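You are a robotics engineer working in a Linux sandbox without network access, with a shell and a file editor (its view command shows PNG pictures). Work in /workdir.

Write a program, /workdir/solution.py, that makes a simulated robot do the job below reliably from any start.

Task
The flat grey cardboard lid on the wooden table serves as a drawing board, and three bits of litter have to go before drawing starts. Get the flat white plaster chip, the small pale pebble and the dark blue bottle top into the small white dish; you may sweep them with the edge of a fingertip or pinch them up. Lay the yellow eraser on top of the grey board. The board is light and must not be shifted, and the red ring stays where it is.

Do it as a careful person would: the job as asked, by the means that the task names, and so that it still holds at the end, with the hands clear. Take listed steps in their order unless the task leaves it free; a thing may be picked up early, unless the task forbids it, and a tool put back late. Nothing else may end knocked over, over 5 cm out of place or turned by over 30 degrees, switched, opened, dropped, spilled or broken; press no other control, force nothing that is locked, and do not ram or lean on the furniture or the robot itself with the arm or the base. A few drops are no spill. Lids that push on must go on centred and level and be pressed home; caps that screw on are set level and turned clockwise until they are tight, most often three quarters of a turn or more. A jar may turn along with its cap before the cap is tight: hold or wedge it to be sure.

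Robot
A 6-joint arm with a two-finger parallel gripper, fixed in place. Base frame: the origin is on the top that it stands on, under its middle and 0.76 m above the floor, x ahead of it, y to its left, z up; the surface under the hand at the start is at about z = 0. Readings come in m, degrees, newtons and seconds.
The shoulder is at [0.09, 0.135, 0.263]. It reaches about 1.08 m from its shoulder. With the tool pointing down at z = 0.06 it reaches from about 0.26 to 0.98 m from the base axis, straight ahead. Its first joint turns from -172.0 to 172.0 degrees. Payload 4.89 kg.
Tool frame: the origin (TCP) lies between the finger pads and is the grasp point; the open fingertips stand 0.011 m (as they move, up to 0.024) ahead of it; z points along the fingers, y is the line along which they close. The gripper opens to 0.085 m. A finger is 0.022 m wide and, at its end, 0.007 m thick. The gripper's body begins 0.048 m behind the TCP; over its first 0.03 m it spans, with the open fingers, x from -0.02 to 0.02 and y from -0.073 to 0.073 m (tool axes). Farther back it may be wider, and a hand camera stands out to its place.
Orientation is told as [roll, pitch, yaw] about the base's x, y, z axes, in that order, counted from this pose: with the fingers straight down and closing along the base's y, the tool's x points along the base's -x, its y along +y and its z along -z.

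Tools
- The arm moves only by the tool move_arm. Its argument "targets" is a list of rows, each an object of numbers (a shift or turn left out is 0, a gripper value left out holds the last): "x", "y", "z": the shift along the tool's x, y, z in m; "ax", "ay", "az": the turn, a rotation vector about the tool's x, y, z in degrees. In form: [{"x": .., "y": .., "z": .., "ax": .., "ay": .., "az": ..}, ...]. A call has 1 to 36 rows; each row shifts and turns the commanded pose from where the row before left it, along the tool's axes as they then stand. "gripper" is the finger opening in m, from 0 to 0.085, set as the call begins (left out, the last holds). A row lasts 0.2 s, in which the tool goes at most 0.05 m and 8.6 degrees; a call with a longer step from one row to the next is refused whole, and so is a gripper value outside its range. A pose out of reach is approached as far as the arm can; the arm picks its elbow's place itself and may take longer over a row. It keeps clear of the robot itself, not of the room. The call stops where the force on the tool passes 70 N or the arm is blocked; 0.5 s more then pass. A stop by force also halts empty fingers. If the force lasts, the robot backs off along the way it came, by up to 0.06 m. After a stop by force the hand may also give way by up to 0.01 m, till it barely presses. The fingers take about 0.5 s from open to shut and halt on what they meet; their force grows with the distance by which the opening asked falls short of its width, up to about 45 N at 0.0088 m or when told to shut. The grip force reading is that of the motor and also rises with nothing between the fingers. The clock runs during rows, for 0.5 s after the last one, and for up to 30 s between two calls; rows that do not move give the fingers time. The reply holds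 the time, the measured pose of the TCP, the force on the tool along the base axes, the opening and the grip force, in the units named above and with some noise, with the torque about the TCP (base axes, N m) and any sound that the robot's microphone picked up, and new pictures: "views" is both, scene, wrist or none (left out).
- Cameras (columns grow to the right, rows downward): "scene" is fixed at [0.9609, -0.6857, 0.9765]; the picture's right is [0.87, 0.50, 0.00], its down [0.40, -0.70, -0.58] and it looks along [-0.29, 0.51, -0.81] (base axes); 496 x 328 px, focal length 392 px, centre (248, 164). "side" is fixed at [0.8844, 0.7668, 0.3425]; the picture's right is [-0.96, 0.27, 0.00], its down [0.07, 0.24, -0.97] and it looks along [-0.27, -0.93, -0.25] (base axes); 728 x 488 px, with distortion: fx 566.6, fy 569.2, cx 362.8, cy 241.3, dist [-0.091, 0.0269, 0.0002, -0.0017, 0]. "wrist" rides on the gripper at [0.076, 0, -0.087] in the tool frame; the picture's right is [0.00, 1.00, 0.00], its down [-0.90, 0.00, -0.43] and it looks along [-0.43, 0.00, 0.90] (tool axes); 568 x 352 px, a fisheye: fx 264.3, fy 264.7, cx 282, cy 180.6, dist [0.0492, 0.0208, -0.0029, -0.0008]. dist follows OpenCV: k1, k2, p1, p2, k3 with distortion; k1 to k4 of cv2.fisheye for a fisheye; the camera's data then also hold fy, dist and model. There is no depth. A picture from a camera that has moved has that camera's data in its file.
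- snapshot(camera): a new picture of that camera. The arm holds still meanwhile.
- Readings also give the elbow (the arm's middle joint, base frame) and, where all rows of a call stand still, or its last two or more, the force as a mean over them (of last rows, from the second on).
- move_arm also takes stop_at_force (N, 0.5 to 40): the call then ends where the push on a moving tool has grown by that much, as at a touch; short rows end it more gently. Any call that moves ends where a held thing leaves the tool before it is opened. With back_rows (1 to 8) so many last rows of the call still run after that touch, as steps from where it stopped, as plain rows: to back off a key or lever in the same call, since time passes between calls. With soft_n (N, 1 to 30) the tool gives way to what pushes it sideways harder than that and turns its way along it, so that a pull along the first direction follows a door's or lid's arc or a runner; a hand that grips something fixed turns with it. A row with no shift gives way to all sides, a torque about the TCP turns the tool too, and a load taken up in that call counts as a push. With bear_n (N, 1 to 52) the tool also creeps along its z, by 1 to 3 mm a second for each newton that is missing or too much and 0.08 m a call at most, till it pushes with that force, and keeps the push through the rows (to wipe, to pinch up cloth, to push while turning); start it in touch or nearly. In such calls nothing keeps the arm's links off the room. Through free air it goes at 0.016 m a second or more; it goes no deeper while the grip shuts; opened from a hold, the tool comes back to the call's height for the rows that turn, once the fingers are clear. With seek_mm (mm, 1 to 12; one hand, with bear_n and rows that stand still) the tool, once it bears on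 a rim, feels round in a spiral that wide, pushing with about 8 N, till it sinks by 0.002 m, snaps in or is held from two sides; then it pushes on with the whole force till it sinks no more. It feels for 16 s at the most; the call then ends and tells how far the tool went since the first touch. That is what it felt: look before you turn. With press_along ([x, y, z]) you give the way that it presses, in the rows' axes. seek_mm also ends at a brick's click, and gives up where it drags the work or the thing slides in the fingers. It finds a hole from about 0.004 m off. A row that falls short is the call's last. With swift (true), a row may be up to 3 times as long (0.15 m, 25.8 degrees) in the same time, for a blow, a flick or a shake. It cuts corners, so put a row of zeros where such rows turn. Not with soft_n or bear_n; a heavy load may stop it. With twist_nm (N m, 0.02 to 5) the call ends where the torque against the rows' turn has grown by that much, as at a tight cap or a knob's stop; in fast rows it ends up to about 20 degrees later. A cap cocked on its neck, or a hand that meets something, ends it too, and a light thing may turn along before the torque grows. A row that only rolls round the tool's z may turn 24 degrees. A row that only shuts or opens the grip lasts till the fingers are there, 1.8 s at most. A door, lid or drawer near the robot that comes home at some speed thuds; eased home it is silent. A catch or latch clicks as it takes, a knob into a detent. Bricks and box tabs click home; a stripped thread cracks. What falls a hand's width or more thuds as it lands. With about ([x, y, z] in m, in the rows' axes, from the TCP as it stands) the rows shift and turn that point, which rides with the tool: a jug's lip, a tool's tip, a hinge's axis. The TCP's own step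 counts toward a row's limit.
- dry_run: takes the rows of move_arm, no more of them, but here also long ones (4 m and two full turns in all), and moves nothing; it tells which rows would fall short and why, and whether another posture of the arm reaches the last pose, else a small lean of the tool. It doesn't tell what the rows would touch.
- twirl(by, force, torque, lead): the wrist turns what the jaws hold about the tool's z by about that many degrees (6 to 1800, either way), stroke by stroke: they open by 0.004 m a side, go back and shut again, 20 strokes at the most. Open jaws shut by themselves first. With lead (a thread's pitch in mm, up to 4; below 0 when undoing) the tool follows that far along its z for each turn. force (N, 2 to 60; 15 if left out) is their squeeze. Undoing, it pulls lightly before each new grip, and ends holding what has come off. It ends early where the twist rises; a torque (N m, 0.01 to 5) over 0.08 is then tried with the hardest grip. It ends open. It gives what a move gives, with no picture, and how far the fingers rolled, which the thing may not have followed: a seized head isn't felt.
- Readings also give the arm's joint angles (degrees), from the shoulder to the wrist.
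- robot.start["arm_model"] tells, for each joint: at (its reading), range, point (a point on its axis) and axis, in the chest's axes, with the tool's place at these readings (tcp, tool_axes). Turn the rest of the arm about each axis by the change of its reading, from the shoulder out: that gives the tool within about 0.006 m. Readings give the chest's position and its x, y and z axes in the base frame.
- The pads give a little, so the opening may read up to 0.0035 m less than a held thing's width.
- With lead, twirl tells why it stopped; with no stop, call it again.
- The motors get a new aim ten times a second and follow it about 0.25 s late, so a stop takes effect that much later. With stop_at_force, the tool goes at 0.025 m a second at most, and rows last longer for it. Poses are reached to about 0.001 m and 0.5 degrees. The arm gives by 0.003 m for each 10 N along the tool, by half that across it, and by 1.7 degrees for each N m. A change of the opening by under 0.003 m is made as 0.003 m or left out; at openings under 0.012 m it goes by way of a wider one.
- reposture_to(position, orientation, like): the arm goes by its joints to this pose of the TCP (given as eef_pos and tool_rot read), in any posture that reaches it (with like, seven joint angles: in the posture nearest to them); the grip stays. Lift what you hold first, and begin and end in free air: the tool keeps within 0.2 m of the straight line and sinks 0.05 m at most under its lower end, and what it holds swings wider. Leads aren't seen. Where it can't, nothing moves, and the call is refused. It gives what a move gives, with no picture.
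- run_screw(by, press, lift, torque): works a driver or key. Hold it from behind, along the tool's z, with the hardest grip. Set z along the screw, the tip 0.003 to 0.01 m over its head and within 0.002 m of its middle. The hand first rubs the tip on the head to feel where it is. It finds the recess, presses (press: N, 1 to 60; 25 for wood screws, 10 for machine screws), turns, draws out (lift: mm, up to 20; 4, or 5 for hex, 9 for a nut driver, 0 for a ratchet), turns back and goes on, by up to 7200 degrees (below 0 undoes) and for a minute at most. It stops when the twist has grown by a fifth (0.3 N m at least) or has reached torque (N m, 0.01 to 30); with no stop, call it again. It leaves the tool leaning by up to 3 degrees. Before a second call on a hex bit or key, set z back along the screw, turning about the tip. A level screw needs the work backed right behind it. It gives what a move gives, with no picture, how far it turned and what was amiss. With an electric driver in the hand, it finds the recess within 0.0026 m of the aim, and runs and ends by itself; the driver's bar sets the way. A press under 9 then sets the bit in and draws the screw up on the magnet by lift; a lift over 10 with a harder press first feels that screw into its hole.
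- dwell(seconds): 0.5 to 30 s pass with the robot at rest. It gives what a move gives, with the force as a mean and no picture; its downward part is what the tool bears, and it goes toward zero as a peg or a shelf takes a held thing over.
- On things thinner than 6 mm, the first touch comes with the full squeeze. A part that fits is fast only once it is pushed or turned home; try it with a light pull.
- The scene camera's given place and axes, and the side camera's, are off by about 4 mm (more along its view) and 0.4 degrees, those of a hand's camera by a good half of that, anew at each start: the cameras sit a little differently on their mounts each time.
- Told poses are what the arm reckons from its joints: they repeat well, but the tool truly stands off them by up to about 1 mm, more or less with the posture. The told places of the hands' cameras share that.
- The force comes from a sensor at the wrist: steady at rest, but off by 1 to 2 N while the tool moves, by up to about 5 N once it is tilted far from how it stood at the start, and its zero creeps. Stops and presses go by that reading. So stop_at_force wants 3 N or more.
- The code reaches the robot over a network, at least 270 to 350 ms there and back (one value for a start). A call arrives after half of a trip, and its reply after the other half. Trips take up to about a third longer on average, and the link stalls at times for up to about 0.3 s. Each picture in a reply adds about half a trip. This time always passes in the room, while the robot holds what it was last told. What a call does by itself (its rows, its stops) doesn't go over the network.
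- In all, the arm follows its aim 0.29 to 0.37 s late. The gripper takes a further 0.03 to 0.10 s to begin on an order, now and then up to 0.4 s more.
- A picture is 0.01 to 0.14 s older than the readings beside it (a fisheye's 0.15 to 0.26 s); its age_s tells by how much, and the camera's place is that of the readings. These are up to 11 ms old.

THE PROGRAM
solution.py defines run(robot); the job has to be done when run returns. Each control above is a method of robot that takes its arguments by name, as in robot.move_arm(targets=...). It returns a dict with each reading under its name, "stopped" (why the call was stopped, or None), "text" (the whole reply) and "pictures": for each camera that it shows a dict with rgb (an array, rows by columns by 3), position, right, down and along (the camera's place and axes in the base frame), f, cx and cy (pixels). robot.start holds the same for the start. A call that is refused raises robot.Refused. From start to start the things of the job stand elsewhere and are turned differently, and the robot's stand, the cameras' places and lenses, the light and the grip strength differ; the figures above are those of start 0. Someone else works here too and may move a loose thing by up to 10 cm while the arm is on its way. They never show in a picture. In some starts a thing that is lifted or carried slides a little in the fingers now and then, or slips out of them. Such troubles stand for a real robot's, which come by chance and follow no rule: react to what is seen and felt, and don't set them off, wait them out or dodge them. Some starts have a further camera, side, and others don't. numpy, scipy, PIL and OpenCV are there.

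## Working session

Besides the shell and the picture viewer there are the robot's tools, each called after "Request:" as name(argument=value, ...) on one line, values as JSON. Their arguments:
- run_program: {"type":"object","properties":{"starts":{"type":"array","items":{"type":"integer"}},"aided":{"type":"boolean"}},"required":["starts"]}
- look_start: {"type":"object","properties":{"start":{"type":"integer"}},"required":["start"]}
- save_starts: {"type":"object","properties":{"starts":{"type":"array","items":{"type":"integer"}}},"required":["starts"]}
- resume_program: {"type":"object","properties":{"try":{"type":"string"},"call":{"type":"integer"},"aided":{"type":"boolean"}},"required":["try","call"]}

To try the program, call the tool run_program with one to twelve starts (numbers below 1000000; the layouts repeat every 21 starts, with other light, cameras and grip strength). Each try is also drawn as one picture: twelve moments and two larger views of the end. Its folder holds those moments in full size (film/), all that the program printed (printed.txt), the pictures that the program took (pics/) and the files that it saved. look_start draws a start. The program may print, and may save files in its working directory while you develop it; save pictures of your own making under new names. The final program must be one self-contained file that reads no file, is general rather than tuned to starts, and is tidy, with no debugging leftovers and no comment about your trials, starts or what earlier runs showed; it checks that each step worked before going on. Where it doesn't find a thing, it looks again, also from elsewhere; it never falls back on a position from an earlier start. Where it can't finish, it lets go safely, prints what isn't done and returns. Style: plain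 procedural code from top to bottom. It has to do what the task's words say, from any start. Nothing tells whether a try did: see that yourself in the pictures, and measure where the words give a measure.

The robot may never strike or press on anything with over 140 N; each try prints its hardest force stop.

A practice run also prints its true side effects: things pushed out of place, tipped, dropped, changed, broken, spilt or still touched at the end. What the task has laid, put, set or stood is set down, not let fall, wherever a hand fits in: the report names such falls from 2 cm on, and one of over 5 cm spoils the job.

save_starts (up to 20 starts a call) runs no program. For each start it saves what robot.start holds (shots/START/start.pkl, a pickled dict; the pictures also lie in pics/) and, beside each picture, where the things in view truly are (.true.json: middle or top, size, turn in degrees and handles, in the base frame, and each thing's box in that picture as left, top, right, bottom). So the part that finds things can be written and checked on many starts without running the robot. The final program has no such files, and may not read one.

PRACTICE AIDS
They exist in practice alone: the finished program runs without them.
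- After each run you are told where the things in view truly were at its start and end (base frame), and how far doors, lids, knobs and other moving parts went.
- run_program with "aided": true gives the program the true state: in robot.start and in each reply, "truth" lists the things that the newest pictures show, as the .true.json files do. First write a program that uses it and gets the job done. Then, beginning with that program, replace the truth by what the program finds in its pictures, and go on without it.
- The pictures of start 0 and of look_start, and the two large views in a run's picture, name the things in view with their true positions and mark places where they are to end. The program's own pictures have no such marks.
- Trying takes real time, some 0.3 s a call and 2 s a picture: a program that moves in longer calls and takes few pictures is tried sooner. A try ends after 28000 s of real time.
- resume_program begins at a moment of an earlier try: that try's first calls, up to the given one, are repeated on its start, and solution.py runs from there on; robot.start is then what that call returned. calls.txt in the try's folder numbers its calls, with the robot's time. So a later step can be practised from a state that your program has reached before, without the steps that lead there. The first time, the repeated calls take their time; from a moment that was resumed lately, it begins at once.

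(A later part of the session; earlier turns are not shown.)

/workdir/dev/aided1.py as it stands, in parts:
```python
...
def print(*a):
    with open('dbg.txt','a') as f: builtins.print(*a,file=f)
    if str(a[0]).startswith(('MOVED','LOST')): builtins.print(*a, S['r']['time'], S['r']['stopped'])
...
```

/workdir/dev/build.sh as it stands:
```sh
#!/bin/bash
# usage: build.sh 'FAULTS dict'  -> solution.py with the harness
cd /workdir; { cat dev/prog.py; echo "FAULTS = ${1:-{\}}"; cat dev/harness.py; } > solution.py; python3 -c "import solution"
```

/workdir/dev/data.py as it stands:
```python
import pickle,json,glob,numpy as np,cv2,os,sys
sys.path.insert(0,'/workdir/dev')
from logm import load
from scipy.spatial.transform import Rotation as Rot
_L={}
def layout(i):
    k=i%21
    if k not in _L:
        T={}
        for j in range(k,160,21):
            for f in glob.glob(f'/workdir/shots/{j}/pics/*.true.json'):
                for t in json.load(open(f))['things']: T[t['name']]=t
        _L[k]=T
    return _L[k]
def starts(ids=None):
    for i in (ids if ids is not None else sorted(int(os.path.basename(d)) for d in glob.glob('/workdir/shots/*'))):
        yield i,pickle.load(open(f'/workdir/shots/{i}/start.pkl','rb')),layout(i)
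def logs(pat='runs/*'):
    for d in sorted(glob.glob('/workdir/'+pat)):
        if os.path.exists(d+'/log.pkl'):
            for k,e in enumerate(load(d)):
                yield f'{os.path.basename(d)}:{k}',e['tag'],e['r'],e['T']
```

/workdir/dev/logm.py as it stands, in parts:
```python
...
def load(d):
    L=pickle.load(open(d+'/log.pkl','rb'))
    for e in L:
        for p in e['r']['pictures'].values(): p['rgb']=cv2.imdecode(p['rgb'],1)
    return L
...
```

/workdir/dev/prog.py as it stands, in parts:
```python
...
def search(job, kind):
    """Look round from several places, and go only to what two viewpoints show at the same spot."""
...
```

```bash
cd /workdir && cp dev/prog.py solution.py && cat dev/t_case.py dev/t_case2.py dev/t_aug.py; grep -nE "close_in|search|sightings" runs/041_start8406/dbg.txt | sed -n 1,50p | cut -c1-170
```

```text
from data import *
from prog import *
np.set_printoptions(precision=3,suppress=True,linewidth=220)
ims=[]
for spec in sys.argv[1:]:
    rs,n=spec.split(':'); run,i=rs.split('_'); Lg=load(f'/workdir/runs/{run}_start{i}'); T0=layout(int(i))
    job={'gains':{'scene':np.ones(3),'wrist':np.ones(3)},'mount_error':np.zeros(3)}; nb=0
    for e in Lg[1:]:
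        if 'wrist' not in e['r']['pictures']: continue
        T={**T0,**e['T']}; b=shape(BOARD,T['shoe box lid']['centre'],T['shoe box lid']['yaw']); di=shape(DISH,T['trinket dish']['centre'])
        if e['mount'] is not None: job['mount_error']=e['mount']
        p=picture_of(job,e['r'],'wrist')
        if e['tag'].endswith('close_in board') and nb<2: nb+=1; balance_colours(p,b)
        if e['n']==int(n):
            k=e['tag'].split('close_in ')[-1]; c=np.array(e['r']['eef_pos'][:2]); print(spec,e['tag'],T[k]['centre'],T[k].get('tilt'),p['gains'],'out',outside(b,T[k]['centre']))
            for x in find_small_things(p,c,0.12,b,di): print('    ',x['kind'],x['centre'],x['ground'],round(x['length'],3),round(x['width'],3),round(x['score'],2))
            im=p['rgb'][:,:,::-1].copy(); cv2.putText(im,spec,(40,20),0,0.6,(0,255,0),2); ims.append(im)
while len(ims)%3: ims.append(ims[0]*0)
cv2.imwrite('m1.png',np.vstack([np.hstack(ims[k:k+3]) for k in range(0,len(ims),3)]))
from data import *
from prog import *
np.set_printoptions(precision=3,suppress=True,linewidth=220)
ims=[]
for spec in sys.argv[1:]:
    rs,n=spec.split(':'); run,i=rs.split('_'); Lg=load(f'/workdir/runs/{run}_start{i}'); T0=layout(int(i))
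    job={'gains':{'scene':np.ones(3),'wrist':np.ones(3)},'mount_error':np.zeros(3)}
    for e in Lg[1:]:
        if 'wrist' not in e['r']['pictures']: continue
        T={**T0,**e['T']}; b=shape(BOARD,T['shoe box lid']['centre'],T['shoe box lid']['yaw']); di=shape(DISH,T['trinket dish']['centre'])
        if e['mount'] is not None: job['mount_error']=e['mount']
        p=picture_of(job,e['r'],'wrist')
        if e['tag'].endswith('close_in board'): balance_colours(p,b)
        if e['n']==int(n):
            k=e['tag'].split('close_in ')[-1]; c=at_height(p,np.array(T[k]['centre'][:2]),T[k]['centre'][2],0.005)
            v=top_view(p,c,0.08,0.005,0.0007); ob=outside(b,at_height(p,v['xy'],0.005,0.033))
            light,red,blue=v['light'],v['red'],v['blue']; th=morph(v,light+blue/2,cv2.MORPH_TOPHAT,0.03)
            pale=(th>0.3)&(red<0.3)&(blue<0.02)&(blue>-0.45)&(light>4.5)
            body=np.zeros(light.shape+(3,))
            for kk,m in coloured_patches(v,ob<-0.008): body[m>0]={CHIP:(255,255,255),PEBBLE:(0,255,0)}.get(kk,(255,0,0))
            print(spec,[round(float(x[114,114]),2) for x in(light,red,blue,th)],p['gains'])
            ims.append(np.vstack([v['rgb'][:,:,::-1].clip(0,255)]+[np.dstack([x]*3) for x in(np.clip(th*400,0,255),pale*255)]+[body]).astype(np.uint8))
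cv2.imwrite('m1.png',np.hstack(ims))
"""Replay logged pictures through the finders, with made-up casts. usage: t_aug.py balance light red blue [noise blur]"""
from data import *
import importlib; prog=importlib.import_module(os.environ.get('MOD','prog')); globals().update({k:v for k,v in vars(prog).items() if not k.startswith('__')})
cv2.setNumThreads(1)
np.set_printoptions(precision=3,suppress=True,linewidth=220)
bal=int(sys.argv[1]); L,Rr,B=map(float,sys.argv[2:5]); noise,blur=(list(map(float,sys.argv[5:7]))+[0,0])[:2]
pat=os.environ.get('PAT','026_*,015_*,021_*,020_*,012_*,013_*,014_*'); rng=np.random.default_rng(0)
if bal==2:
    _b=balance_colours
    def balance_colours(p,t): _b(p,t); p['gains']/=p['gains'][1]**0.5
    prog.balance_colours=balance_colours
if not bal: prog.balance_colours=balance_colours=lambda *a:None
def aug(r,cam):
    p=dict(r['pictures'][cam]); x=p['rgb'].astype(np.float32)*np.exp([L+Rr,L,L+B])
    if blur: x=cv2.GaussianBlur(x,(0,0),blur)
    if noise: x=x+noise*rng.normal(size=x.shape[:2])[...,None]+0.4*noise*rng.normal(size=x.shape)
    p['rgb']=np.clip(x+.5,0,255).astype(np.uint8); return {**r,'pictures':{cam:p}}
S={};seen=set()
def note(k,ok,id,*v): S.setdefault(k,[]).append((ok,id,v))
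for d in [d for q in pat.split(',') for d in sorted(glob.glob('/workdir/runs/'+q))]:
    i=int(d.split('start')[1])
    if i in seen or not os.path.exists(d+'/log.pkl'): continue
    seen.add(i); Lg=load(d); T0=layout(i)
    job={'gains':{'scene':np.ones(3),'wrist':np.ones(3)},'mount_error':np.zeros(3),'known':{},'misses':[],'reading':aug(Lg[0]['r'],'scene')}
    survey(job)
    for k,n in((DISH,'trinket dish'),(BOARD,'shoe box lid'),(ERASER,ERASER)): note('scene '+k,k in job['known'] and distance(job['known'][k]['centre'],T0[n]['centre'])<0.04,i)
    first=True;nb=0
    for e in Lg[1:]:
        if 'wrist' not in e['r']['pictures'] or not e['T'] or 'search' in e['tag']: continue
        T={**T0,**e['T']}; last=e['tag'].split('/')[-1]; id=f"{d[14:17]}_{i}:{e['n']}"; c=np.array(e['r']['eef_pos'])
        if e['mount'] is not None: job['mount_error']=e['mount']
        p=picture_of(job,aug(e['r'],'wrist'),'wrist'); b=shape(BOARD,T['shoe box lid']['centre'],T['shoe box lid']['yaw']); di=shape(DISH,T['trinket dish']['centre'])
        def small(grp,want,centre,half):
            th=find_small_things(p,centre,half,b,di)
            for n in want:
                t=T[n]; u,v=project(p,np.array(t['centre'],float))
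                if t['centre'][2]>.04 or not(20<u<548 and 15<v<337 and p['clear'][int(v)-12:int(v)+12,int(u)-12:int(u)+12].all()) or distance(t['centre'],di['centre'])<0.07 or distance(t['centre'],centre)>half-.03: continue
                m=[x for x in th if distance(x['centre'],t['centre'])<0.015 and (x['kind']==n or (n==CHIP and x['kind']==PEBBLE and (t.get('tilt',0)>30 or outside(b,t['centre'])>-.01)))]
                note(f"{grp} {n} {'B' if t['centre'][2]>.025 else 'T'}",bool(m),id,*([m[0]['score'],1000*distance(m[0]['centre'],t['centre'])] if m else []))
            fp=[x for x in th if x['ground']==BOARD_TOP and x['kind']!=RING and all(distance(x['centre'],T[n]['centre'])>0.025 for n in(*LITTER,ERASER))]
            note('no false thing on board',not fp,id); note('no false pale on table',not [x for x in th if x['ground']==0 and x['kind'] in PALE and all(distance(x['centre'],T[n]['centre'])>0.03 for n in PALE)],id)
        if last=='close_in dish':
            if distance(c,di['centre'])>0.1: continue
            f=[x for x in find_dishes(p,di['centre'],0.1) if distance(x['centre'],di['centre'])<0.015]; note('dish first' if first else 'dish',bool(f),id,*([f[0]['score']] if f else []))
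            if f and first: balance_colours(p,f[0]); first=False
            if f and 'look_into' in e['tag']:
                cs=dish_contents(p,f[0])
                for n in LITTER: note(('in dish ' if distance(T[n]['centre'],di['centre'])<0.04 else 'not in dish ')+n,(n in cs)==(distance(T[n]['centre'],di['centre'])<0.04),id)
        elif last=='close_in board' and nb<2:
            nb+=1
            f=[x for x in find_boards(p,b['centre'],0.1) if distance(x['centre'],b['centre'])<0.02]; note('board',bool(f),id,*([f[0]['score']] if f else []))
            if f: balance_colours(p,f[0])
            small('wide',[n for n in(*LITTER,ERASER) if T[n]['centre'][2]>.025],b['centre'],0.2)
        elif last.startswith('close_in') and last[9:] in(*LITTER,ERASER): small('close',[last[9:]],c[:2],0.12)
print('==',sys.argv[1:],len(seen),'starts')
for k in sorted(S):
    bad=[id for ok,id,v in S[k] if not ok]; v=np.array([v for ok,id,v in S[k] if v])
    print(f'{k:28s} {len(bad):3d}/{len(S[k]):3d}',(np.percentile(v[:,0],[0,5,50]) if len(v) else ''),(np.percentile(v[:,1],[50,100]).round(1) if len(v) and v.shape[1]>1 else ''),bad[:6])
2:  47.6 #0    sightings -> [<dish [ 0.483 -0.405] a0 g0.0 110x110 s0.856 err [-5.  -0.8] -46deg>]
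3:  47.6 #0    sightings -> [<board [ 0.348 -0.248] a135 g0.0 275x220 s0.715 err [-1.8 -1.2] 0deg> <board [-0.286  0.264] a40 g0.0 275x220 s0.349 err [-635.8  510.8] 86de
4:  47.6 #0    sightings -> [<eraser [ 0.58  -0.024] a170 g0.0 42x25 s0.997 err [-5.8  0.9] -5deg>]
5:  47.6 #0  close_in  <dish [ 0.483 -0.405] a0 g0.0 110x110 s0.856 err [-5.  -0.8] -46deg>
7:  51.6 #2    sightings -> [<dish [ 0.49  -0.405] a0 g0.0 110x110 s0.886 err [ 2.  -0.8] -46deg>]
8:  51.6 #2  close_in -> <dish [ 0.49  -0.405] a0 g0.0 110x110 s0.886 err [ 2.  -0.8] -46deg>
11:  55.2 #4    sightings -> [<dish [ 0.49  -0.408] a0 g0.0 110x110 s0.885 err [ 2.  -3.8] -46deg>]
13:  60.8 #6    sightings -> [<dish [ 0.487 -0.404] a0 g0.0 110x110 s0.889 err [-1.   0.2] -46deg>]
15:  64.3 #8    sightings -> [<dish [ 0.49  -0.405] a0 g0.0 110x110 s0.880 err [ 2.  -0.8] -46deg>]
18:  64.3 #8    close_in  <board [ 0.348 -0.248] a135 g0.0 275x220 s0.715 err [-1.8 -1.2] 0deg>
20:  68.4 #10      sightings -> [<board [ 0.348 -0.248] a135 g0.0 275x220 s0.800 err [-1.8 -1.2] 0deg>]
21:  68.4 #10    close_in -> <board [ 0.348 -0.248] a135 g0.0 275x220 s0.800 err [-1.8 -1.2] 0deg>
25:  68.4 #10      close_in  <dish [ 0.49  -0.405] a0 g0.0 110x110 s0.886 err [ 2.  -0.8] -46deg>
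27:  73.0 #12        sightings -> [<dish [ 0.488 -0.407] a0 g0.0 110x110 s0.884 err [-0.  -2.8] -46deg>]
28:  73.0 #12      close_in -> <dish [ 0.488 -0.407] a0 g0.0 110x110 s0.884 err [-0.  -2.8] -46deg>
31:  77.3 #14      sightings -> [<dish [ 0.488 -0.406] a0 g0.0 110x110 s0.890 err [-0.  -1.8] -46deg>]
34:  84.1 #16      sightings -> [<dish [ 0.488 -0.407] a0 g0.0 110x110 s0.882 err [-0.  -2.8] -46deg>]
38:  84.1 #16      close_in  <board [ 0.348 -0.248] a135 g0.0 275x220 s0.800 err [-1.8 -1.2] 0deg>
40:  87.2 #18        sightings -> [<board [ 0.351 -0.248] a135 g0.0 275x220 s0.778 err [ 1.2 -1.2] 0deg>]
41:  87.2 #18      close_in -> <board [ 0.351 -0.248] a135 g0.0 275x220 s0.778 err [ 1.2 -1.2] 0deg>
43:  87.2 #18    search  plaster chip
45:  92.0 #20      sightings -> []
47:  96.3 #22      sightings -> []
49: 102.0 #24      sightings -> [<plaster chip [ 0.314 -0.495] a-178 g0.0 34x8 s0.296 err [-165.7 -151.1] -3deg>]
50: 102.0 #25      sightings -> []
52: 105.7 #27      sightings -> []
54: 110.0 #29      sightings -> []
56: 115.8 #31      sightings -> []
57: 115.8 #32      sightings -> []
59: 119.7 #34      sightings -> []
61: 124.1 #36      sightings -> []
63: 129.8 #38      sightings -> []
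64: 129.8 #39      sightings -> []
67: 129.8 #39    close_in  <pebble [ 0.357 -0.325] a57 g0.028 28x15 s0.959 err [1.6 0.5] 12deg>
69: 133.6 #41      sightings -> [<pebble [ 0.356 -0.324] a57 g0.028 28x15 s0.960 err [1.3 0.6] 12deg>]
71: 135.5 #43      sightings -> [<pebble [ 0.357 -0.324] a57 g0.028 27x15 s0.921 err [1.5 0.9] 12deg>]
72: 135.5 #43    close_in -> <pebble [ 0.357 -0.324] a57 g0.028 27x15 s0.921 err [1.5 0.9] 12deg>
88: 149.3 #49      close_in  <dish [ 0.488 -0.407] a0 g0.0 110x110 s0.884 err [-0.  -2.8] -46deg>
91: 152.7 #51        sightings -> [<dish [ 0.489 -0.408] a0 g0.0 110x110 s0.901 err [ 1.  -3.8] -46deg>]
92: 152.7 #51      close_in -> <dish [ 0.489 -0.408] a0 g0.0 110x110 s0.901 err [ 1.  -3.8] -46deg>
106: 167.5 #57      close_in  <dish [ 0.489 -0.408] a0 g0.0 110x110 s0.901 err [-0.  -2.8] -45deg>
108: 170.2 #59        sightings -> [<dish [ 0.489 -0.408] a0 g0.0 110x110 s0.885 err [-0.  -2.8] -45deg>]
109: 170.2 #59      close_in -> <dish [ 0.489 -0.408] a0 g0.0 110x110 s0.885 err [-0.  -2.8] -45deg>
114: 170.2 #59    close_in  <bottle top [ 0.321 -0.22 ] a-176 g0.028 33x29 s0.990 err [-1.  -1.8] -41deg>
116: 173.5 #61      sightings -> [<bottle top [ 0.322 -0.22 ] a161 g0.028 33x30 s0.866 err [ 0.5 -2.1] -64deg>]
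118: 175.5 #63      sightings -> [<bottle top [ 0.323 -0.22 ] a153 g0.028 34x30 s0.835 err [ 0.6 -2.4] -72deg>]
119: 175.5 #63    close_in -> <bottle top [ 0.323 -0.22 ] a153 g0.028 34x30 s0.835 err [ 0.6 -2.4] -72deg>
135: 189.3 #69      close_in  <dish [ 0.489 -0.408] a0 g0.0 110x110 s0.885 err [-0.  -2.8] -45deg>
138: 192.7 #71        sightings -> [<dish [ 0.49  -0.408] a0 g0.0 110x110 s0.911 err [ 1.  -2.8] -45deg>]
139: 192.7 #71      close_in -> <dish [ 0.49  -0.408] a0 g0.0 110x110 s0.911 err [ 1.  -2.8] -45deg>
```

```bash
cd /workdir && dev/build.sh "{CHIP:0.45,PEBBLE:0.4,CAP:0.3,ERASER:0.6,'A':1}" && diff dev/prog_v6.py dev/prog.py
```

```text
25c25
< GRIP_HEIGHT = {CHIP: 0.0012, PEBBLE: 0.0016, CAP: 0.004, ERASER: 0.002}
---
> GRIP_HEIGHT = {CHIP: 0.0005, PEBBLE: 0.0007, CAP: 0.004, ERASER: 0.002}
671a672
>     turns = range(-80, 91, 10)
674c675
<                 for turn in (0, -20, 20, -40, 40, 90)]
---
>                 for turn in turns]
678c679
<         ways = [(outward(thing['centre']) + turn, width, abs(turn) / 90000) for turn in range(-75, 91, 15)]
---
>         ways = [(outward(thing['centre']) + turn, width, abs(turn) / 90000) for turn in turns]
683c684
<         cost += 0.004 * sum(abs(wrap(yaw - miss['yaw'])) < 10 for miss in misses)
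---
>         cost += 0.004 * sum(abs(wrap(yaw - miss['yaw'])) < 15 for miss in misses)
```

Request:
run_program(starts=[9063,9064,9065,9066,9067,9068,9069,9070,9071,9072,9073,9074], aided=true)

```text
start 9063: the program ran to its end; ended at 283 s after 146 calls; force stops 0; side effects: none; picture: runs/046_start9063/film.png
truly, at the start (base frame, m): plaster chip middle [0.442, -0.491, 0.031], turned 155.0 degrees; trinket dish middle [0.652, -0.109, 0.012], turned 45.0 degrees; pebble middle [0.495, -0.404, 0.032], turned 155.0 degrees; bottle top middle [0.563, -0.492, 0.034], turned 155.0 degrees; eraser middle [0.287, -0.512, 0.005], turned 55.0 degrees; shoe box lid middle [0.527, -0.475, 0.014], turned 155.0 degrees
truly, at the end (base frame, m): plaster chip middle [0.654, -0.123, 0.011], turned -92.0 degrees; trinket dish middle [0.652, -0.109, 0.012], turned 45.0 degrees; pebble middle [0.663, -0.1, 0.012], turned -59.0 degrees; bottle top middle [0.638, -0.095, 0.014], turned 158.0 degrees; eraser middle [0.433, -0.488, 0.033], turned 49.0 degrees; shoe box lid middle [0.527, -0.475, 0.014], turned 155.0 degrees; curtain ring middle [0.267, -0.2, 0.005], turned 90.0 degrees
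The plaster chip slipped out of the fingers.
The pebble slipped out of the fingers.
The bottle top slipped out of the fingers.
The eraser slipped out of the fingers.
Done: the litter is in the dish and the eraser lies on the board.
t 283.3 calls 146 cpu 11

start 9064: the program ran to its end; ended at 318 s after 159 calls; force stops 0; side effects: none; picture: runs/046_start9064/film.png
truly, at the start (base frame, m): plaster chip middle [0.676, -0.637, 0.031], turned -76.0 degrees; trinket dish middle [0.715, -0.194, 0.012], turned 27.0 degrees; pebble middle [0.575, -0.65, 0.032], turned -76.0 degrees; bottle top middle [0.601, -0.542, 0.034], turned -76.0 degrees; eraser middle [0.264, -0.572, 0.005], turned 123.0 degrees; shoe box lid middle [0.61, -0.581, 0.014], turned -76.0 degrees; curtain ring middle [0.36, -0.384, 0.005], turned 90.0 degrees
truly, at the end (base frame, m): plaster chip middle [0.713, -0.206, 0.011], turned 65.0 degrees; trinket dish middle [0.715, -0.194, 0.012], turned 26.0 degrees; pebble middle [0.728, -0.185, 0.012], turned -51.0 degrees; bottle top middle [0.705, -0.177, 0.014], turned 81.0 degrees; eraser middle [0.612, -0.58, 0.033], turned 43.0 degrees; shoe box lid middle [0.61, -0.581, 0.014], turned -76.0 degrees; curtain ring middle [0.36, -0.384, 0.005], turned 90.0 degrees
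The plaster chip slipped out of the fingers.
The pebble slipped out of the fingers.
The bottle top slipped out of the fingers.
The eraser slipped out of the fingers.
Done: the litter is in the dish and the eraser lies on the board.
t 318.0 calls 159 cpu 12

start 9065: the program ran to its end; ended at 367 s after 181 calls; force stops 0; side effects: none; picture: runs/046_start9065/film.png
truly, at the start (base frame, m): plaster chip middle [0.376, -0.479, 0.031], turned 146.0 degrees; trinket dish middle [0.267, -0.264, 0.012], turned -22.0 degrees; pebble middle [0.442, -0.401, 0.032], turned 146.0 degrees; bottle top middle [0.496, -0.499, 0.034], turned 146.0 degrees; eraser middle [-0.001, -0.632, 0.005], turned 46.0 degrees; shoe box lid middle [0.462, -0.477, 0.014], turned 146.0 degrees; curtain ring middle [0.053, -0.463, 0.005], turned 135.0 degrees
truly, at the end (base frame, m): plaster chip middle [0.258, -0.275, 0.011], turned -143.0 degrees; trinket dish middle [0.266, -0.264, 0.012], turned -21.0 degrees; pebble middle [0.285, -0.257, 0.012], turned -47.0 degrees; bottle top middle [0.26, -0.247, 0.016], turned 129.0 degrees; eraser middle [0.466, -0.482, 0.037], turned 165.0 degrees; shoe box lid middle [0.468, -0.483, 0.014], turned 146.0 degrees
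The plaster chip slipped out of the fingers.
The pebble slipped out of the fingers.
The bottle top slipped out of the fingers.
The eraser slipped out of the fingers.
Done: the litter is in the dish and the eraser lies on the board.
t 366.4 calls 181 cpu 12

start 9066: the program ran to its end; ended at 309 s after 162 calls; force stops 0; side effects: none; picture: runs/046_start9066/film.png
truly, at the start (base frame, m): plaster chip middle [0.459, -0.399, 0.031], turned 19.0 degrees; trinket dish middle [0.665, -0.369, 0.012], turned 86.0 degrees; pebble middle [0.48, -0.499, 0.032], turned 19.0 degrees; bottle top middle [0.37, -0.482, 0.034], turned 19.0 degrees; eraser middle [0.638, 0.021, 0.005], turned -31.0 degrees; shoe box lid middle [0.408, -0.469, 0.014], turned 19.0 degrees
truly, at the end (base frame, m): plaster chip middle [0.65, -0.372, 0.011], turned 25.0 degrees; trinket dish middle [0.665, -0.372, 0.012], turned 84.0 degrees; pebble middle [0.681, -0.368, 0.012], turned -63.0 degrees; bottle top middle [0.669, -0.391, 0.017], turned -12.0 degrees; eraser middle [0.408, -0.466, 0.033], turned -143.0 degrees; shoe box lid middle [0.407, -0.469, 0.014], turned 19.0 degrees
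The plaster chip slipped out of the fingers.
The pebble slipped out of the fingers.
The bottle top slipped out of the fingers.
The eraser slipped out of the fingers.
Done: the litter is in the dish and the eraser lies on the board.
t 309.3 calls 162 cpu 11

start 9067: the program ran to its end; ended at 319 s after 159 calls; force stops 0; side effects: none; picture: runs/046_start9067/film.png
truly, at the start (base frame, m): plaster chip middle [0.323, -0.447, 0.031], turned 23.0 degrees; trinket dish middle [0.706, -0.583, 0.012], turned -143.0 degrees; pebble middle [0.352, -0.545, 0.032], turned 23.0 degrees; bottle top middle [0.241, -0.537, 0.034], turned 23.0 degrees; eraser middle [0.477, -0.222, 0.005], turned 31.0 degrees; shoe box lid middle [0.278, -0.521, 0.014], turned 23.0 degrees
truly, at the end (base frame, m): plaster chip middle [0.699, -0.592, 0.011], turned 45.0 degrees; trinket dish middle [0.707, -0.583, 0.012], turned -145.0 degrees; pebble middle [0.725, -0.583, 0.012], turned 94.0 degrees; bottle top middle [0.705, -0.563, 0.014], turned 33.0 degrees; eraser middle [0.278, -0.519, 0.033], turned 22.0 degrees; shoe box lid middle [0.278, -0.521, 0.014], turned 23.0 degrees
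The plaster chip slipped out of the fingers.
The pebble slipped out of the fingers.
The bottle top slipped out of the fingers.
The eraser slipped out of the fingers.
Done: the litter is in the dish and the eraser lies on the board.
t 319.2 calls 159 cpu 11

start 9068: the program ran to its end; ended at 328 s after 161 calls; force stops 0; side effects: none; picture: runs/046_start9068/film.png
truly, at the start (base frame, m): plaster chip middle [0.602, -0.671, 0.031], turned -110.0 degrees; trinket dish middle [0.607, -0.051, 0.012], turned 46.0 degrees; pebble middle [0.51, -0.626, 0.032], turned -110.0 degrees; bottle top middle [0.592, -0.55, 0.034], turned -110.0 degrees; eraser middle [0.181, -0.542, 0.005], turned -38.0 degrees; shoe box lid middle [0.578, -0.588, 0.014], turned -110.0 degrees; curtain ring middle [0.31, -0.207, 0.005], turned 90.0 degrees
truly, at the end (base frame, m): plaster chip middle [0.609, -0.063, 0.011], turned -96.0 degrees; trinket dish middle [0.608, -0.05, 0.012], turned 45.0 degrees; pebble middle [0.618, -0.035, 0.012], turned 158.0 degrees; bottle top middle [0.593, -0.038, 0.016], turned -101.0 degrees; eraser middle [0.575, -0.585, 0.037], turned -70.0 degrees; shoe box lid middle [0.578, -0.588, 0.014], turned -110.0 degrees
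The plaster chip slipped out of the fingers.
The pebble slipped out of the fingers.
The bottle top slipped out of the fingers.
The eraser slipped out of the fingers.
Done: the litter is in the dish and the eraser lies on the board.
t 327.6 calls 161 cpu 12

start 9069: the program ran to its end; ended at 315 s after 161 calls; force stops 0; side effects: none; picture: runs/046_start9069/film.png
truly, at the start (base frame, m): plaster chip middle [0.319, -0.351, 0.031], turned 174.0 degrees; trinket dish middle [0.612, -0.672, 0.012], turned -22.0 degrees; pebble middle [0.341, -0.251, 0.032], turned 174.0 degrees; bottle top middle [0.434, -0.313, 0.034], turned 174.0 degrees; eraser middle [0.522, -0.031, 0.005], turned 12.0 degrees; shoe box lid middle [0.395, -0.308, 0.014], turned 174.0 degrees; curtain ring middle [0.674, -0.264, 0.005], turned -45.0 degrees
truly, at the end (base frame, m): plaster chip middle [0.601, -0.683, 0.011], turned -140.0 degrees; trinket dish middle [0.61, -0.673, 0.012], turned -21.0 degrees; pebble middle [0.624, -0.673, 0.012], turned -87.0 degrees; bottle top middle [0.609, -0.655, 0.014], turned 133.0 degrees; eraser middle [0.398, -0.31, 0.033], turned 48.0 degrees; shoe box lid middle [0.395, -0.308, 0.014], turned 174.0 degrees; curtain ring middle [0.674, -0.264, 0.005], turned -45.0 degrees
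The plaster chip slipped out of the fingers.
The pebble slipped out of the fingers.
The bottle top slipped out of the fingers.
The eraser slipped out of the fingers.
Done: the litter is in the dish and the eraser lies on the board.
t 314.4 calls 161 cpu 12

start 9070: the program ran to its end; ended at 318 s after 159 calls; force stops 0; side effects: none; picture: runs/046_start9070/film.png
truly, at the start (base frame, m): plaster chip middle [0.412, -0.299, 0.031], turned -56.0 degrees; trinket dish middle [0.675, -0.691, 0.012], turned -128.0 degrees; pebble middle [0.321, -0.347, 0.032], turned -56.0 degrees; bottle top middle [0.308, -0.236, 0.034], turned -56.0 degrees; eraser middle [0.43, -0.078, 0.005], turned 66.0 degrees; shoe box lid middle [0.33, -0.269, 0.014], turned -56.0 degrees
truly, at the end (base frame, m): plaster chip middle [0.668, -0.705, 0.011], turned -139.0 degrees; trinket dish middle [0.675, -0.691, 0.012], turned -128.0 degrees; pebble middle [0.69, -0.691, 0.012], turned -80.0 degrees; bottle top middle [0.67, -0.674, 0.014], turned -70.0 degrees; eraser middle [0.329, -0.27, 0.033], turned 44.0 degrees; shoe box lid middle [0.331, -0.271, 0.014], turned -56.0 degrees
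The plaster chip slipped out of the fingers.
The pebble slipped out of the fingers.
The bottle top slipped out of the fingers.
The eraser slipped out of the fingers.
Done: the litter is in the dish and the eraser lies on the board.
t 317.6 calls 159 cpu 12

start 9071: the program ran to its end; ended at 321 s after 159 calls; force stops 0; side effects: none; picture: runs/046_start9071/film.png
truly, at the start (base frame, m): plaster chip middle [0.554, -0.29, 0.031], turned -27.0 degrees; trinket dish middle [0.596, -0.523, 0.012], turned -44.0 degrees; pebble middle [0.497, -0.375, 0.032], turned -27.0 degrees; bottle top middle [0.433, -0.284, 0.034], turned -27.0 degrees; eraser middle [0.647, 0.212, 0.005], turned 142.0 degrees; shoe box lid middle [0.468, -0.302, 0.014], turned -27.0 degrees
truly, at the end (base frame, m): plaster chip middle [0.588, -0.533, 0.011], turned 44.0 degrees; trinket dish middle [0.596, -0.523, 0.012], turned -45.0 degrees; pebble middle [0.615, -0.521, 0.012], turned 95.0 degrees; bottle top middle [0.593, -0.505, 0.014], turned -71.0 degrees; eraser middle [0.468, -0.303, 0.033], turned 54.0 degrees; shoe box lid middle [0.468, -0.303, 0.014], turned -27.0 degrees; curtain ring middle [0.713, -0.135, 0.005], turned -45.0 degrees
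The plaster chip slipped out of the fingers.
The pebble slipped out of the fingers.
The bottle top slipped out of the fingers.
The eraser slipped out of the fingers.
Done: the litter is in the dish and the eraser lies on the board.
t 321.1 calls 159 cpu 11

start 9072: the program ran to its end; ended at 324 s after 159 calls; force stops 0; side effects: none; picture: runs/046_start9072/film.png
truly, at the start (base frame, m): plaster chip middle [0.834, 0.068, 0.031], turned 76.0 degrees; trinket dish middle [0.388, -0.142, 0.012], turned -163.0 degrees; pebble middle [0.93, 0.032, 0.032], turned 76.0 degrees; bottle top middle [0.856, -0.052, 0.034], turned 76.0 degrees; eraser middle [0.662, -0.502, 0.005], turned 34.0 degrees; shoe box lid middle [0.866, -0.013, 0.014], turned 76.0 degrees
truly, at the end (base frame, m): plaster chip middle [0.383, -0.156, 0.011], turned 67.0 degrees; trinket dish middle [0.389, -0.143, 0.012], turned -164.0 degrees; pebble middle [0.407, -0.138, 0.012], turned 124.0 degrees; bottle top middle [0.384, -0.126, 0.014], turned 5.0 degrees; eraser middle [0.866, -0.012, 0.033], turned 89.0 degrees; shoe box lid middle [0.866, -0.013, 0.014], turned 76.0 degrees
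The plaster chip slipped out of the fingers.
The pebble slipped out of the fingers.
The bottle top slipped out of the fingers.
The eraser slipped out of the fingers.
Done: the litter is in the dish and the eraser lies on the board.
t 324.0 calls 159 cpu 12

start 9073: the program ran to its end; ended at 311 s after 159 calls; force stops 0; side effects: none; picture: runs/046_start9073/film.png
truly, at the start (base frame, m): plaster chip middle [0.508, -0.268, 0.031], turned 33.0 degrees; trinket dish middle [0.909, -0.258, 0.012], turned -115.0 degrees; pebble middle [0.553, -0.36, 0.032], turned 33.0 degrees; bottle top middle [0.442, -0.371, 0.034], turned 33.0 degrees; eraser middle [0.509, 0.117, 0.005], turned 127.0 degrees; shoe box lid middle [0.476, -0.349, 0.014], turned 33.0 degrees
truly, at the end (base frame, m): plaster chip middle [0.905, -0.269, 0.011], turned 71.0 degrees; trinket dish middle [0.911, -0.258, 0.012], turned -116.0 degrees; pebble middle [0.927, -0.25, 0.012], turned 144.0 degrees; bottle top middle [0.9, -0.241, 0.014], turned 21.0 degrees; eraser middle [0.474, -0.346, 0.033], turned 50.0 degrees; shoe box lid middle [0.476, -0.349, 0.014], turned 33.0 degrees
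The plaster chip slipped out of the fingers.
The pebble slipped out of the fingers.
The bottle top slipped out of the fingers.
The eraser slipped out of the fingers.
Done: the litter is in the dish and the eraser lies on the board.
t 310.3 calls 159 cpu 11

start 9074: the program ran to its end; ended at 318 s after 161 calls; force stops 0; side effects: none; picture: runs/046_start9074/film.png
truly, at the start (base frame, m): plaster chip middle [0.477, -0.516, 0.031], turned 56.0 degrees; trinket dish middle [0.487, -0.229, 0.012], turned 100.0 degrees; pebble middle [0.555, -0.583, 0.032], turned 56.0 degrees; bottle top middle [0.457, -0.636, 0.034], turned 56.0 degrees; eraser middle [0.217, -0.812, 0.005], turned -40.0 degrees; shoe box lid middle [0.479, -0.603, 0.014], turned 56.0 degrees; curtain ring middle [0.26, -0.417, 0.005], turned 90.0 degrees
truly, at the end (base frame, m): plaster chip middle [0.474, -0.237, 0.011], turned -127.0 degrees; trinket dish middle [0.487, -0.229, 0.012], turned 100.0 degrees; pebble middle [0.501, -0.224, 0.014], turned -11.0 degrees; bottle top middle [0.481, -0.21, 0.014], turned 38.0 degrees; eraser middle [0.478, -0.601, 0.033], turned 35.0 degrees; shoe box lid middle [0.477, -0.604, 0.014], turned 56.0 degrees; curtain ring middle [0.26, -0.417, 0.005], turned 90.0 degrees
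The plaster chip slipped out of the fingers.
The pebble slipped out of the fingers.
The bottle top slipped out of the fingers.
The eraser slipped out of the fingers.
Done: the litter is in the dish and the eraser lies on the board.
t 317.7 calls 161 cpu 11
```

```bash
cd /workdir && cp dev/prog.py solution.py
```

```text
(no output)
```

```bash
cd /workdir && cat > dev/t_shift.py <<'EOF'
import pickle,glob,sys,re
for f in sorted(glob.glob(f'runs/{sys.argv[1]}_*/log.pkl')):
    log=pickle.load(open(f,'rb')); last=None; out=[]; pn=0
    dbg=open(f.replace('log.pkl','dbg.txt')).read().splitlines()
    for e in log:
        t=[t for t in e['r'].get('truth') or [] if t['name']=='shoe box lid']
        if not t: continue
        c=t[0]['centre'][:2]
        if last and c!=last:
            acts=[re.sub(r'\s+',' ',l)[:75] for l in dbg if ('pick_up  ' in l or 'INJECTED' in l) and pn<=int(re.search(r'#(\d+)',l)[1])<e['n']]
            out.append(f"  {pn}-{e['n']} {[round(1000*(a-b)) for a,b in zip(c,last)]} {acts}")
        last=c; pn=e['n']
    print(f.split('/')[1]); print('\n'.join(out))
EOF
python3 dev/t_shift.py 046
```

```text
046_start9063

046_start9064

046_start9065
  50-62 [1, 0] [' 89.5 #50 pick_up <pebble [ 0.441 -0.4 ] a64 g0.028 30x15 s0.990 err [-0.8 ', ' 106.5 #58 INJECTED DROP pebble']
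  66-79 [5, -6] [' 116.3 #66 pick_up <pebble [ 0.354 -0.359] a54 g0.0 26x13 s0.839 err [0.4 3']
046_start9066
  30-41 [-1, 0] [' 54.3 #30 pick_up <plaster chip [ 0.555 -0.395] a135 g0.0 38x19 s0.994 err ']
046_start9067

046_start9068

046_start9069

046_start9070
  14-26 [1, -1] [' 27.2 #14 pick_up <plaster chip [ 0.409 -0.3 ] a-147 g0.028 38x19 s0.988 er', ' 44.6 #22 INJECTED DROP plaster chip']
  140-154 [0, -1] [' 275.3 #140 pick_up <eraser [ 0.373 -0.185] a147 g0.028 34x17 s0.949 err [ ']
046_start9071
  102-110 [0, -1] [' 192.8 #102 pick_up <bottle top [ 0.478 -0.347] a154 g0.028 34x30 s0.924 er']
046_start9072

046_start9073

046_start9074
  142-156 [-2, -1] [' 276.4 #142 pick_up <eraser [ 0.364 -0.692] a93 g0.028 39x20 s0.966 err [-1']
```

```bash
cd /workdir && cp dev/prog.py solution.py && cp dev/prog.py dev/prog_v8.py && python3 -c "import ast;ast.parse(open('solution.py').read())" && awk 'length>120' solution.py | wc -l && grep -nE "open\(|truth|pickle|FAULTS|import " solution.py
```

```text
0
6:import cv2
7:import numpy as np
8:from scipy.spatial.transform import Rotation
```

Request:
run_program(starts=[9114,9115,9116,9117,9118,9119,9120,9121,9122,9123,9124,9125], aided=false)

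```text
start 9114: the program ran to its end; ended at 205 s after 95 calls; force stops 0; side effects: none; picture: runs/047_start9114/film.png
truly, at the start (base frame, m): plaster chip middle [0.834, 0.068, 0.031], turned 76.0 degrees; trinket dish middle [0.388, -0.142, 0.012], turned -163.0 degrees; pebble middle [0.93, 0.032, 0.032], turned 76.0 degrees; bottle top middle [0.856, -0.052, 0.034], turned 76.0 degrees; eraser middle [0.662, -0.502, 0.005], turned 34.0 degrees; shoe box lid middle [0.866, -0.013, 0.014], turned 76.0 degrees; curtain ring middle [0.488, -0.29, 0.005], turned 180.0 degrees
truly, at the end (base frame, m): plaster chip middle [0.379, -0.152, 0.011], turned 65.0 degrees; trinket dish middle [0.388, -0.142, 0.012], turned -163.0 degrees; pebble middle [0.403, -0.136, 0.012], turned 116.0 degrees; bottle top middle [0.379, -0.125, 0.014], turned 21.0 degrees; eraser middle [0.865, -0.015, 0.033], turned 89.0 degrees; shoe box lid middle [0.866, -0.013, 0.014], turned 76.0 degrees
Done: the litter is in the dish and the eraser lies on the board.

start 9115: the program ran to its end; ended at 205 s after 95 calls; force stops 0; side effects: none; picture: runs/047_start9115/film.png
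truly, at the start (base frame, m): plaster chip middle [0.508, -0.268, 0.031], turned 33.0 degrees; trinket dish middle [0.909, -0.258, 0.012], turned -115.0 degrees; pebble middle [0.553, -0.36, 0.032], turned 33.0 degrees; bottle top middle [0.442, -0.371, 0.034], turned 33.0 degrees; eraser middle [0.509, 0.117, 0.005], turned 127.0 degrees; shoe box lid middle [0.476, -0.349, 0.014], turned 33.0 degrees
truly, at the end (base frame, m): plaster chip middle [0.904, -0.269, 0.011], turned 70.0 degrees; trinket dish middle [0.91, -0.257, 0.012], turned -116.0 degrees; pebble middle [0.927, -0.251, 0.012], turned 120.0 degrees; bottle top middle [0.903, -0.238, 0.014], turned 13.0 degrees; eraser middle [0.475, -0.348, 0.033], turned 50.0 degrees; shoe box lid middle [0.476, -0.349, 0.014], turned 33.0 degrees
Done: the litter is in the dish and the eraser lies on the board.

start 9116: the program ran to its end; ended at 193 s after 95 calls; force stops 0; side effects: none; picture: runs/047_start9116/film.png
truly, at the start (base frame, m): plaster chip middle [0.477, -0.516, 0.031], turned 56.0 degrees; trinket dish middle [0.487, -0.229, 0.012], turned 100.0 degrees; pebble middle [0.555, -0.583, 0.032], turned 56.0 degrees; bottle top middle [0.457, -0.636, 0.034], turned 56.0 degrees; eraser middle [0.217, -0.812, 0.005], turned -39.0 degrees; shoe box lid middle [0.479, -0.603, 0.014], turned 56.0 degrees
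truly, at the end (base frame, m): plaster chip middle [0.48, -0.239, 0.011], turned 59.0 degrees; trinket dish middle [0.488, -0.229, 0.012], turned 100.0 degrees; pebble middle [0.505, -0.223, 0.012], turned 109.0 degrees; bottle top middle [0.481, -0.212, 0.014], turned 47.0 degrees; eraser middle [0.479, -0.605, 0.033], turned 35.0 degrees; shoe box lid middle [0.479, -0.603, 0.014], turned 56.0 degrees; curtain ring middle [0.26, -0.417, 0.005], turned 90.0 degrees
Done: the litter is in the dish and the eraser lies on the board.

start 9117: the program ran to its end; ended at 203 s after 95 calls; force stops 0; side effects: none; picture: runs/047_start9117/film.png
truly, at the start (base frame, m): plaster chip middle [0.545, -0.426, 0.031], turned 23.0 degrees; trinket dish middle [0.64, -0.696, 0.012], turned -33.0 degrees; pebble middle [0.575, -0.524, 0.032], turned 23.0 degrees; bottle top middle [0.464, -0.516, 0.034], turned 23.0 degrees; eraser middle [0.64, -0.049, 0.005], turned 134.0 degrees; shoe box lid middle [0.501, -0.5, 0.014], turned 23.0 degrees; curtain ring middle [0.713, -0.302, 0.005], turned -45.0 degrees
truly, at the end (base frame, m): plaster chip middle [0.63, -0.704, 0.011], turned 39.0 degrees; trinket dish middle [0.64, -0.696, 0.012], turned -33.0 degrees; pebble middle [0.658, -0.696, 0.012], turned 90.0 degrees; bottle top middle [0.639, -0.678, 0.014], turned -10.0 degrees; eraser middle [0.502, -0.501, 0.033], turned 41.0 degrees; shoe box lid middle [0.501, -0.501, 0.014], turned 23.0 degrees; curtain ring middle [0.713, -0.302, 0.005], turned -45.0 degrees
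Done: the litter is in the dish and the eraser lies on the board.

start 9118: the program ran to its end; ended at 201 s after 95 calls; force stops 0; side effects: none; picture: runs/047_start9118/film.png
truly, at the start (base frame, m): plaster chip middle [0.337, -0.234, 0.031], turned 92.0 degrees; trinket dish middle [0.759, -0.572, 0.012], turned -101.0 degrees; pebble middle [0.439, -0.243, 0.032], turned 92.0 degrees; bottle top middle [0.391, -0.343, 0.034], turned 92.0 degrees; eraser middle [0.748, -0.083, 0.005], turned 84.0 degrees; shoe box lid middle [0.39, -0.303, 0.014], turned 92.0 degrees
truly, at the end (base frame, m): plaster chip middle [0.749, -0.582, 0.011], turned 49.0 degrees; trinket dish middle [0.759, -0.572, 0.012], turned -101.0 degrees; pebble middle [0.778, -0.57, 0.012], turned 95.0 degrees; bottle top middle [0.753, -0.554, 0.014], turned 69.0 degrees; eraser middle [0.388, -0.301, 0.033], turned 47.0 degrees; shoe box lid middle [0.39, -0.303, 0.014], turned 92.0 degrees; curtain ring middle [0.698, -0.288, 0.005], turned -45.0 degrees
Done: the litter is in the dish and the eraser lies on the board.

start 9119: the program ran to its end; ended at 196 s after 95 calls; force stops 0; side effects: none; picture: runs/047_start9119/film.png
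truly, at the start (base frame, m): plaster chip middle [0.808, -0.047, 0.031], turned 74.0 degrees; trinket dish middle [0.54, 0.146, 0.012], turned 94.0 degrees; pebble middle [0.903, -0.086, 0.032], turned 74.0 degrees; bottle top middle [0.826, -0.167, 0.034], turned 74.0 degrees; eraser middle [0.513, -0.312, 0.005], turned 114.0 degrees; shoe box lid middle [0.837, -0.129, 0.014], turned 74.0 degrees
truly, at the end (base frame, m): plaster chip middle [0.541, 0.132, 0.011], turned 110.0 degrees; trinket dish middle [0.54, 0.146, 0.012], turned 94.0 degrees; pebble middle [0.55, 0.158, 0.012], turned 159.0 degrees; bottle top middle [0.522, 0.156, 0.014], turned 60.0 degrees; eraser middle [0.836, -0.128, 0.033], turned 81.0 degrees; shoe box lid middle [0.837, -0.129, 0.014], turned 74.0 degrees; curtain ring middle [0.516, -0.149, 0.005], turned 135.0 degrees
Done: the litter is in the dish and the eraser lies on the board.

start 9120: the program ran to its end; ended at 195 s after 95 calls; force stops 0; side effects: none; picture: runs/047_start9120/film.png
truly, at the start (base frame, m): plaster chip middle [0.436, -0.261, 0.031], turned -45.0 degrees; trinket dish middle [0.488, -0.404, 0.012], turned 136.0 degrees; pebble middle [0.356, -0.325, 0.032], turned -45.0 degrees; bottle top middle [0.322, -0.218, 0.034], turned -45.0 degrees; eraser middle [0.586, -0.025, 0.005], turned -95.0 degrees; shoe box lid middle [0.35, -0.247, 0.014], turned -45.0 degrees; curtain ring middle [0.607, -0.197, 0.005], turned -45.0 degrees
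truly, at the end (base frame, m): plaster chip middle [0.48, -0.418, 0.011], turned -132.0 degrees; trinket dish middle [0.487, -0.405, 0.012], turned 136.0 degrees; pebble middle [0.504, -0.406, 0.012], turned 102.0 degrees; bottle top middle [0.484, -0.388, 0.014], turned -75.0 degrees; eraser middle [0.349, -0.248, 0.033], turned -131.0 degrees; shoe box lid middle [0.35, -0.247, 0.014], turned -45.0 degrees; curtain ring middle [0.607, -0.197, 0.005], turned -45.0 degrees
Done: the litter is in the dish and the eraser lies on the board.

start 9121: the program ran to its end; ended at 16 s after 8 calls; force stops 0; side effects: none; picture: runs/047_start9121/film.png
truly, at the start (base frame, m): plaster chip middle [0.562, -0.174, 0.031], turned -45.0 degrees; trinket dish middle [0.432, -0.415, 0.012], turned -77.0 degrees; pebble middle [0.482, -0.238, 0.032], turned -45.0 degrees; bottle top middle [0.448, -0.132, 0.034], turned -45.0 degrees; eraser middle [0.564, 0.035, 0.005], turned 159.0 degrees; shoe box lid middle [0.477, -0.16, 0.014], turned -45.0 degrees
truly, at the end (base frame, m): plaster chip middle [0.562, -0.174, 0.031], turned -45.0 degrees; trinket dish middle [0.432, -0.415, 0.012], turned -77.0 degrees; pebble middle [0.482, -0.238, 0.032], turned -45.0 degrees; bottle top middle [0.448, -0.132, 0.034], turned -45.0 degrees; eraser middle [0.564, 0.035, 0.005], turned 159.0 degrees; shoe box lid middle [0.477, -0.16, 0.014], turned -45.0 degrees
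The dish was not found.
Not done: the plaster chip is not seen in the dish.
Not done: the pebble is not seen in the dish.
Not done: the bottle top is not seen in the dish.
Not done: the eraser is not seen on the board.

start 9122: the program ran to its end; ended at 185 s after 95 calls; force stops 0; side effects: none; picture: runs/047_start9122/film.png
truly, at the start (base frame, m): plaster chip middle [0.312, -0.39, 0.031], turned -173.0 degrees; trinket dish middle [0.606, -0.473, 0.012], turned 155.0 degrees; pebble middle [0.311, -0.287, 0.032], turned -173.0 degrees; bottle top middle [0.415, -0.327, 0.034], turned -173.0 degrees; eraser middle [0.598, -0.242, 0.005], turned 143.0 degrees; shoe box lid middle [0.376, -0.331, 0.014], turned -173.0 degrees; curtain ring middle [0.666, -0.256, 0.005], turned -45.0 degrees
truly, at the end (base frame, m): plaster chip middle [0.602, -0.487, 0.011], turned -134.0 degrees; trinket dish middle [0.607, -0.473, 0.012], turned 154.0 degrees; pebble middle [0.622, -0.472, 0.012], turned -75.0 degrees; bottle top middle [0.604, -0.456, 0.014], turned 155.0 degrees; eraser middle [0.376, -0.332, 0.033], turned -136.0 degrees; shoe box lid middle [0.376, -0.331, 0.014], turned -173.0 degrees; curtain ring middle [0.666, -0.256, 0.005], turned -45.0 degrees
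Done: the litter is in the dish and the eraser lies on the board.

start 9123: the program ran to its end; ended at 203 s after 95 calls; force stops 0; side effects: none; picture: runs/047_start9123/film.png
truly, at the start (base frame, m): plaster chip middle [0.544, -0.448, 0.031], turned -36.0 degrees; trinket dish middle [0.792, -0.448, 0.012], turned 168.0 degrees; pebble middle [0.475, -0.524, 0.032], turned -36.0 degrees; bottle top middle [0.425, -0.425, 0.034], turned -36.0 degrees; eraser middle [0.712, -0.182, 0.005], turned 56.0 degrees; shoe box lid middle [0.457, -0.448, 0.014], turned -36.0 degrees
truly, at the end (base frame, m): plaster chip middle [0.782, -0.459, 0.011], turned 59.0 degrees; trinket dish middle [0.791, -0.449, 0.012], turned 168.0 degrees; pebble middle [0.807, -0.443, 0.012], turned 113.0 degrees; bottle top middle [0.785, -0.431, 0.014], turned -60.0 degrees; eraser middle [0.456, -0.448, 0.033], turned 41.0 degrees; shoe box lid middle [0.457, -0.448, 0.014], turned -36.0 degrees
Done: the litter is in the dish and the eraser lies on the board.

start 9124: the program ran to its end; ended at 197 s after 95 calls; force stops 0; side effects: none; picture: runs/047_start9124/film.png
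truly, at the start (base frame, m): plaster chip middle [0.812, -0.131, 0.031], turned -144.0 degrees; trinket dish middle [0.568, 0.244, 0.012], turned 160.0 degrees; pebble middle [0.761, -0.042, 0.032], turned -144.0 degrees; bottle top middle [0.872, -0.025, 0.034], turned -144.0 degrees; eraser middle [0.39, -0.286, 0.005], turned -151.0 degrees; shoe box lid middle [0.839, -0.049, 0.014], turned -144.0 degrees; curtain ring middle [0.46, -0.035, 0.005], turned 135.0 degrees
truly, at the end (base frame, m): plaster chip middle [0.577, 0.234, 0.011], turned -65.0 degrees; trinket dish middle [0.568, 0.244, 0.012], turned 160.0 degrees; pebble middle [0.57, 0.258, 0.012], turned -9.0 degrees; bottle top middle [0.549, 0.244, 0.016], turned -142.0 degrees; eraser middle [0.837, -0.049, 0.033], turned -94.0 degrees; shoe box lid middle [0.839, -0.049, 0.014], turned -144.0 degrees; curtain ring middle [0.46, -0.035, 0.005], turned 135.0 degrees
Done: the litter is in the dish and the eraser lies on the board.

start 9125: the program ran to its end; ended at 205 s after 95 calls; force stops 0; side effects: none; picture: runs/047_start9125/film.png
truly, at the start (base frame, m): plaster chip middle [0.417, -0.059, 0.031], turned 168.0 degrees; trinket dish middle [0.773, 0.008, 0.012], turned -138.0 degrees; pebble middle [0.449, 0.038, 0.032], turned 168.0 degrees; bottle top middle [0.535, -0.032, 0.034], turned 168.0 degrees; eraser middle [0.499, 0.339, 0.005], turned 57.0 degrees; shoe box lid middle [0.496, -0.024, 0.014], turned 168.0 degrees
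truly, at the end (base frame, m): plaster chip middle [0.775, -0.008, 0.011], turned 88.0 degrees; trinket dish middle [0.774, 0.006, 0.012], turned -138.0 degrees; pebble middle [0.786, 0.02, 0.012], turned 139.0 degrees; bottle top middle [0.759, 0.017, 0.014], turned 142.0 degrees; eraser middle [0.495, -0.025, 0.033], turned 87.0 degrees; shoe box lid middle [0.496, -0.024, 0.014], turned 168.0 degrees; curtain ring middle [0.476, 0.29, 0.005], turned 0.0 degrees
Done: the litter is in the dish and the eraser lies on the board.
```

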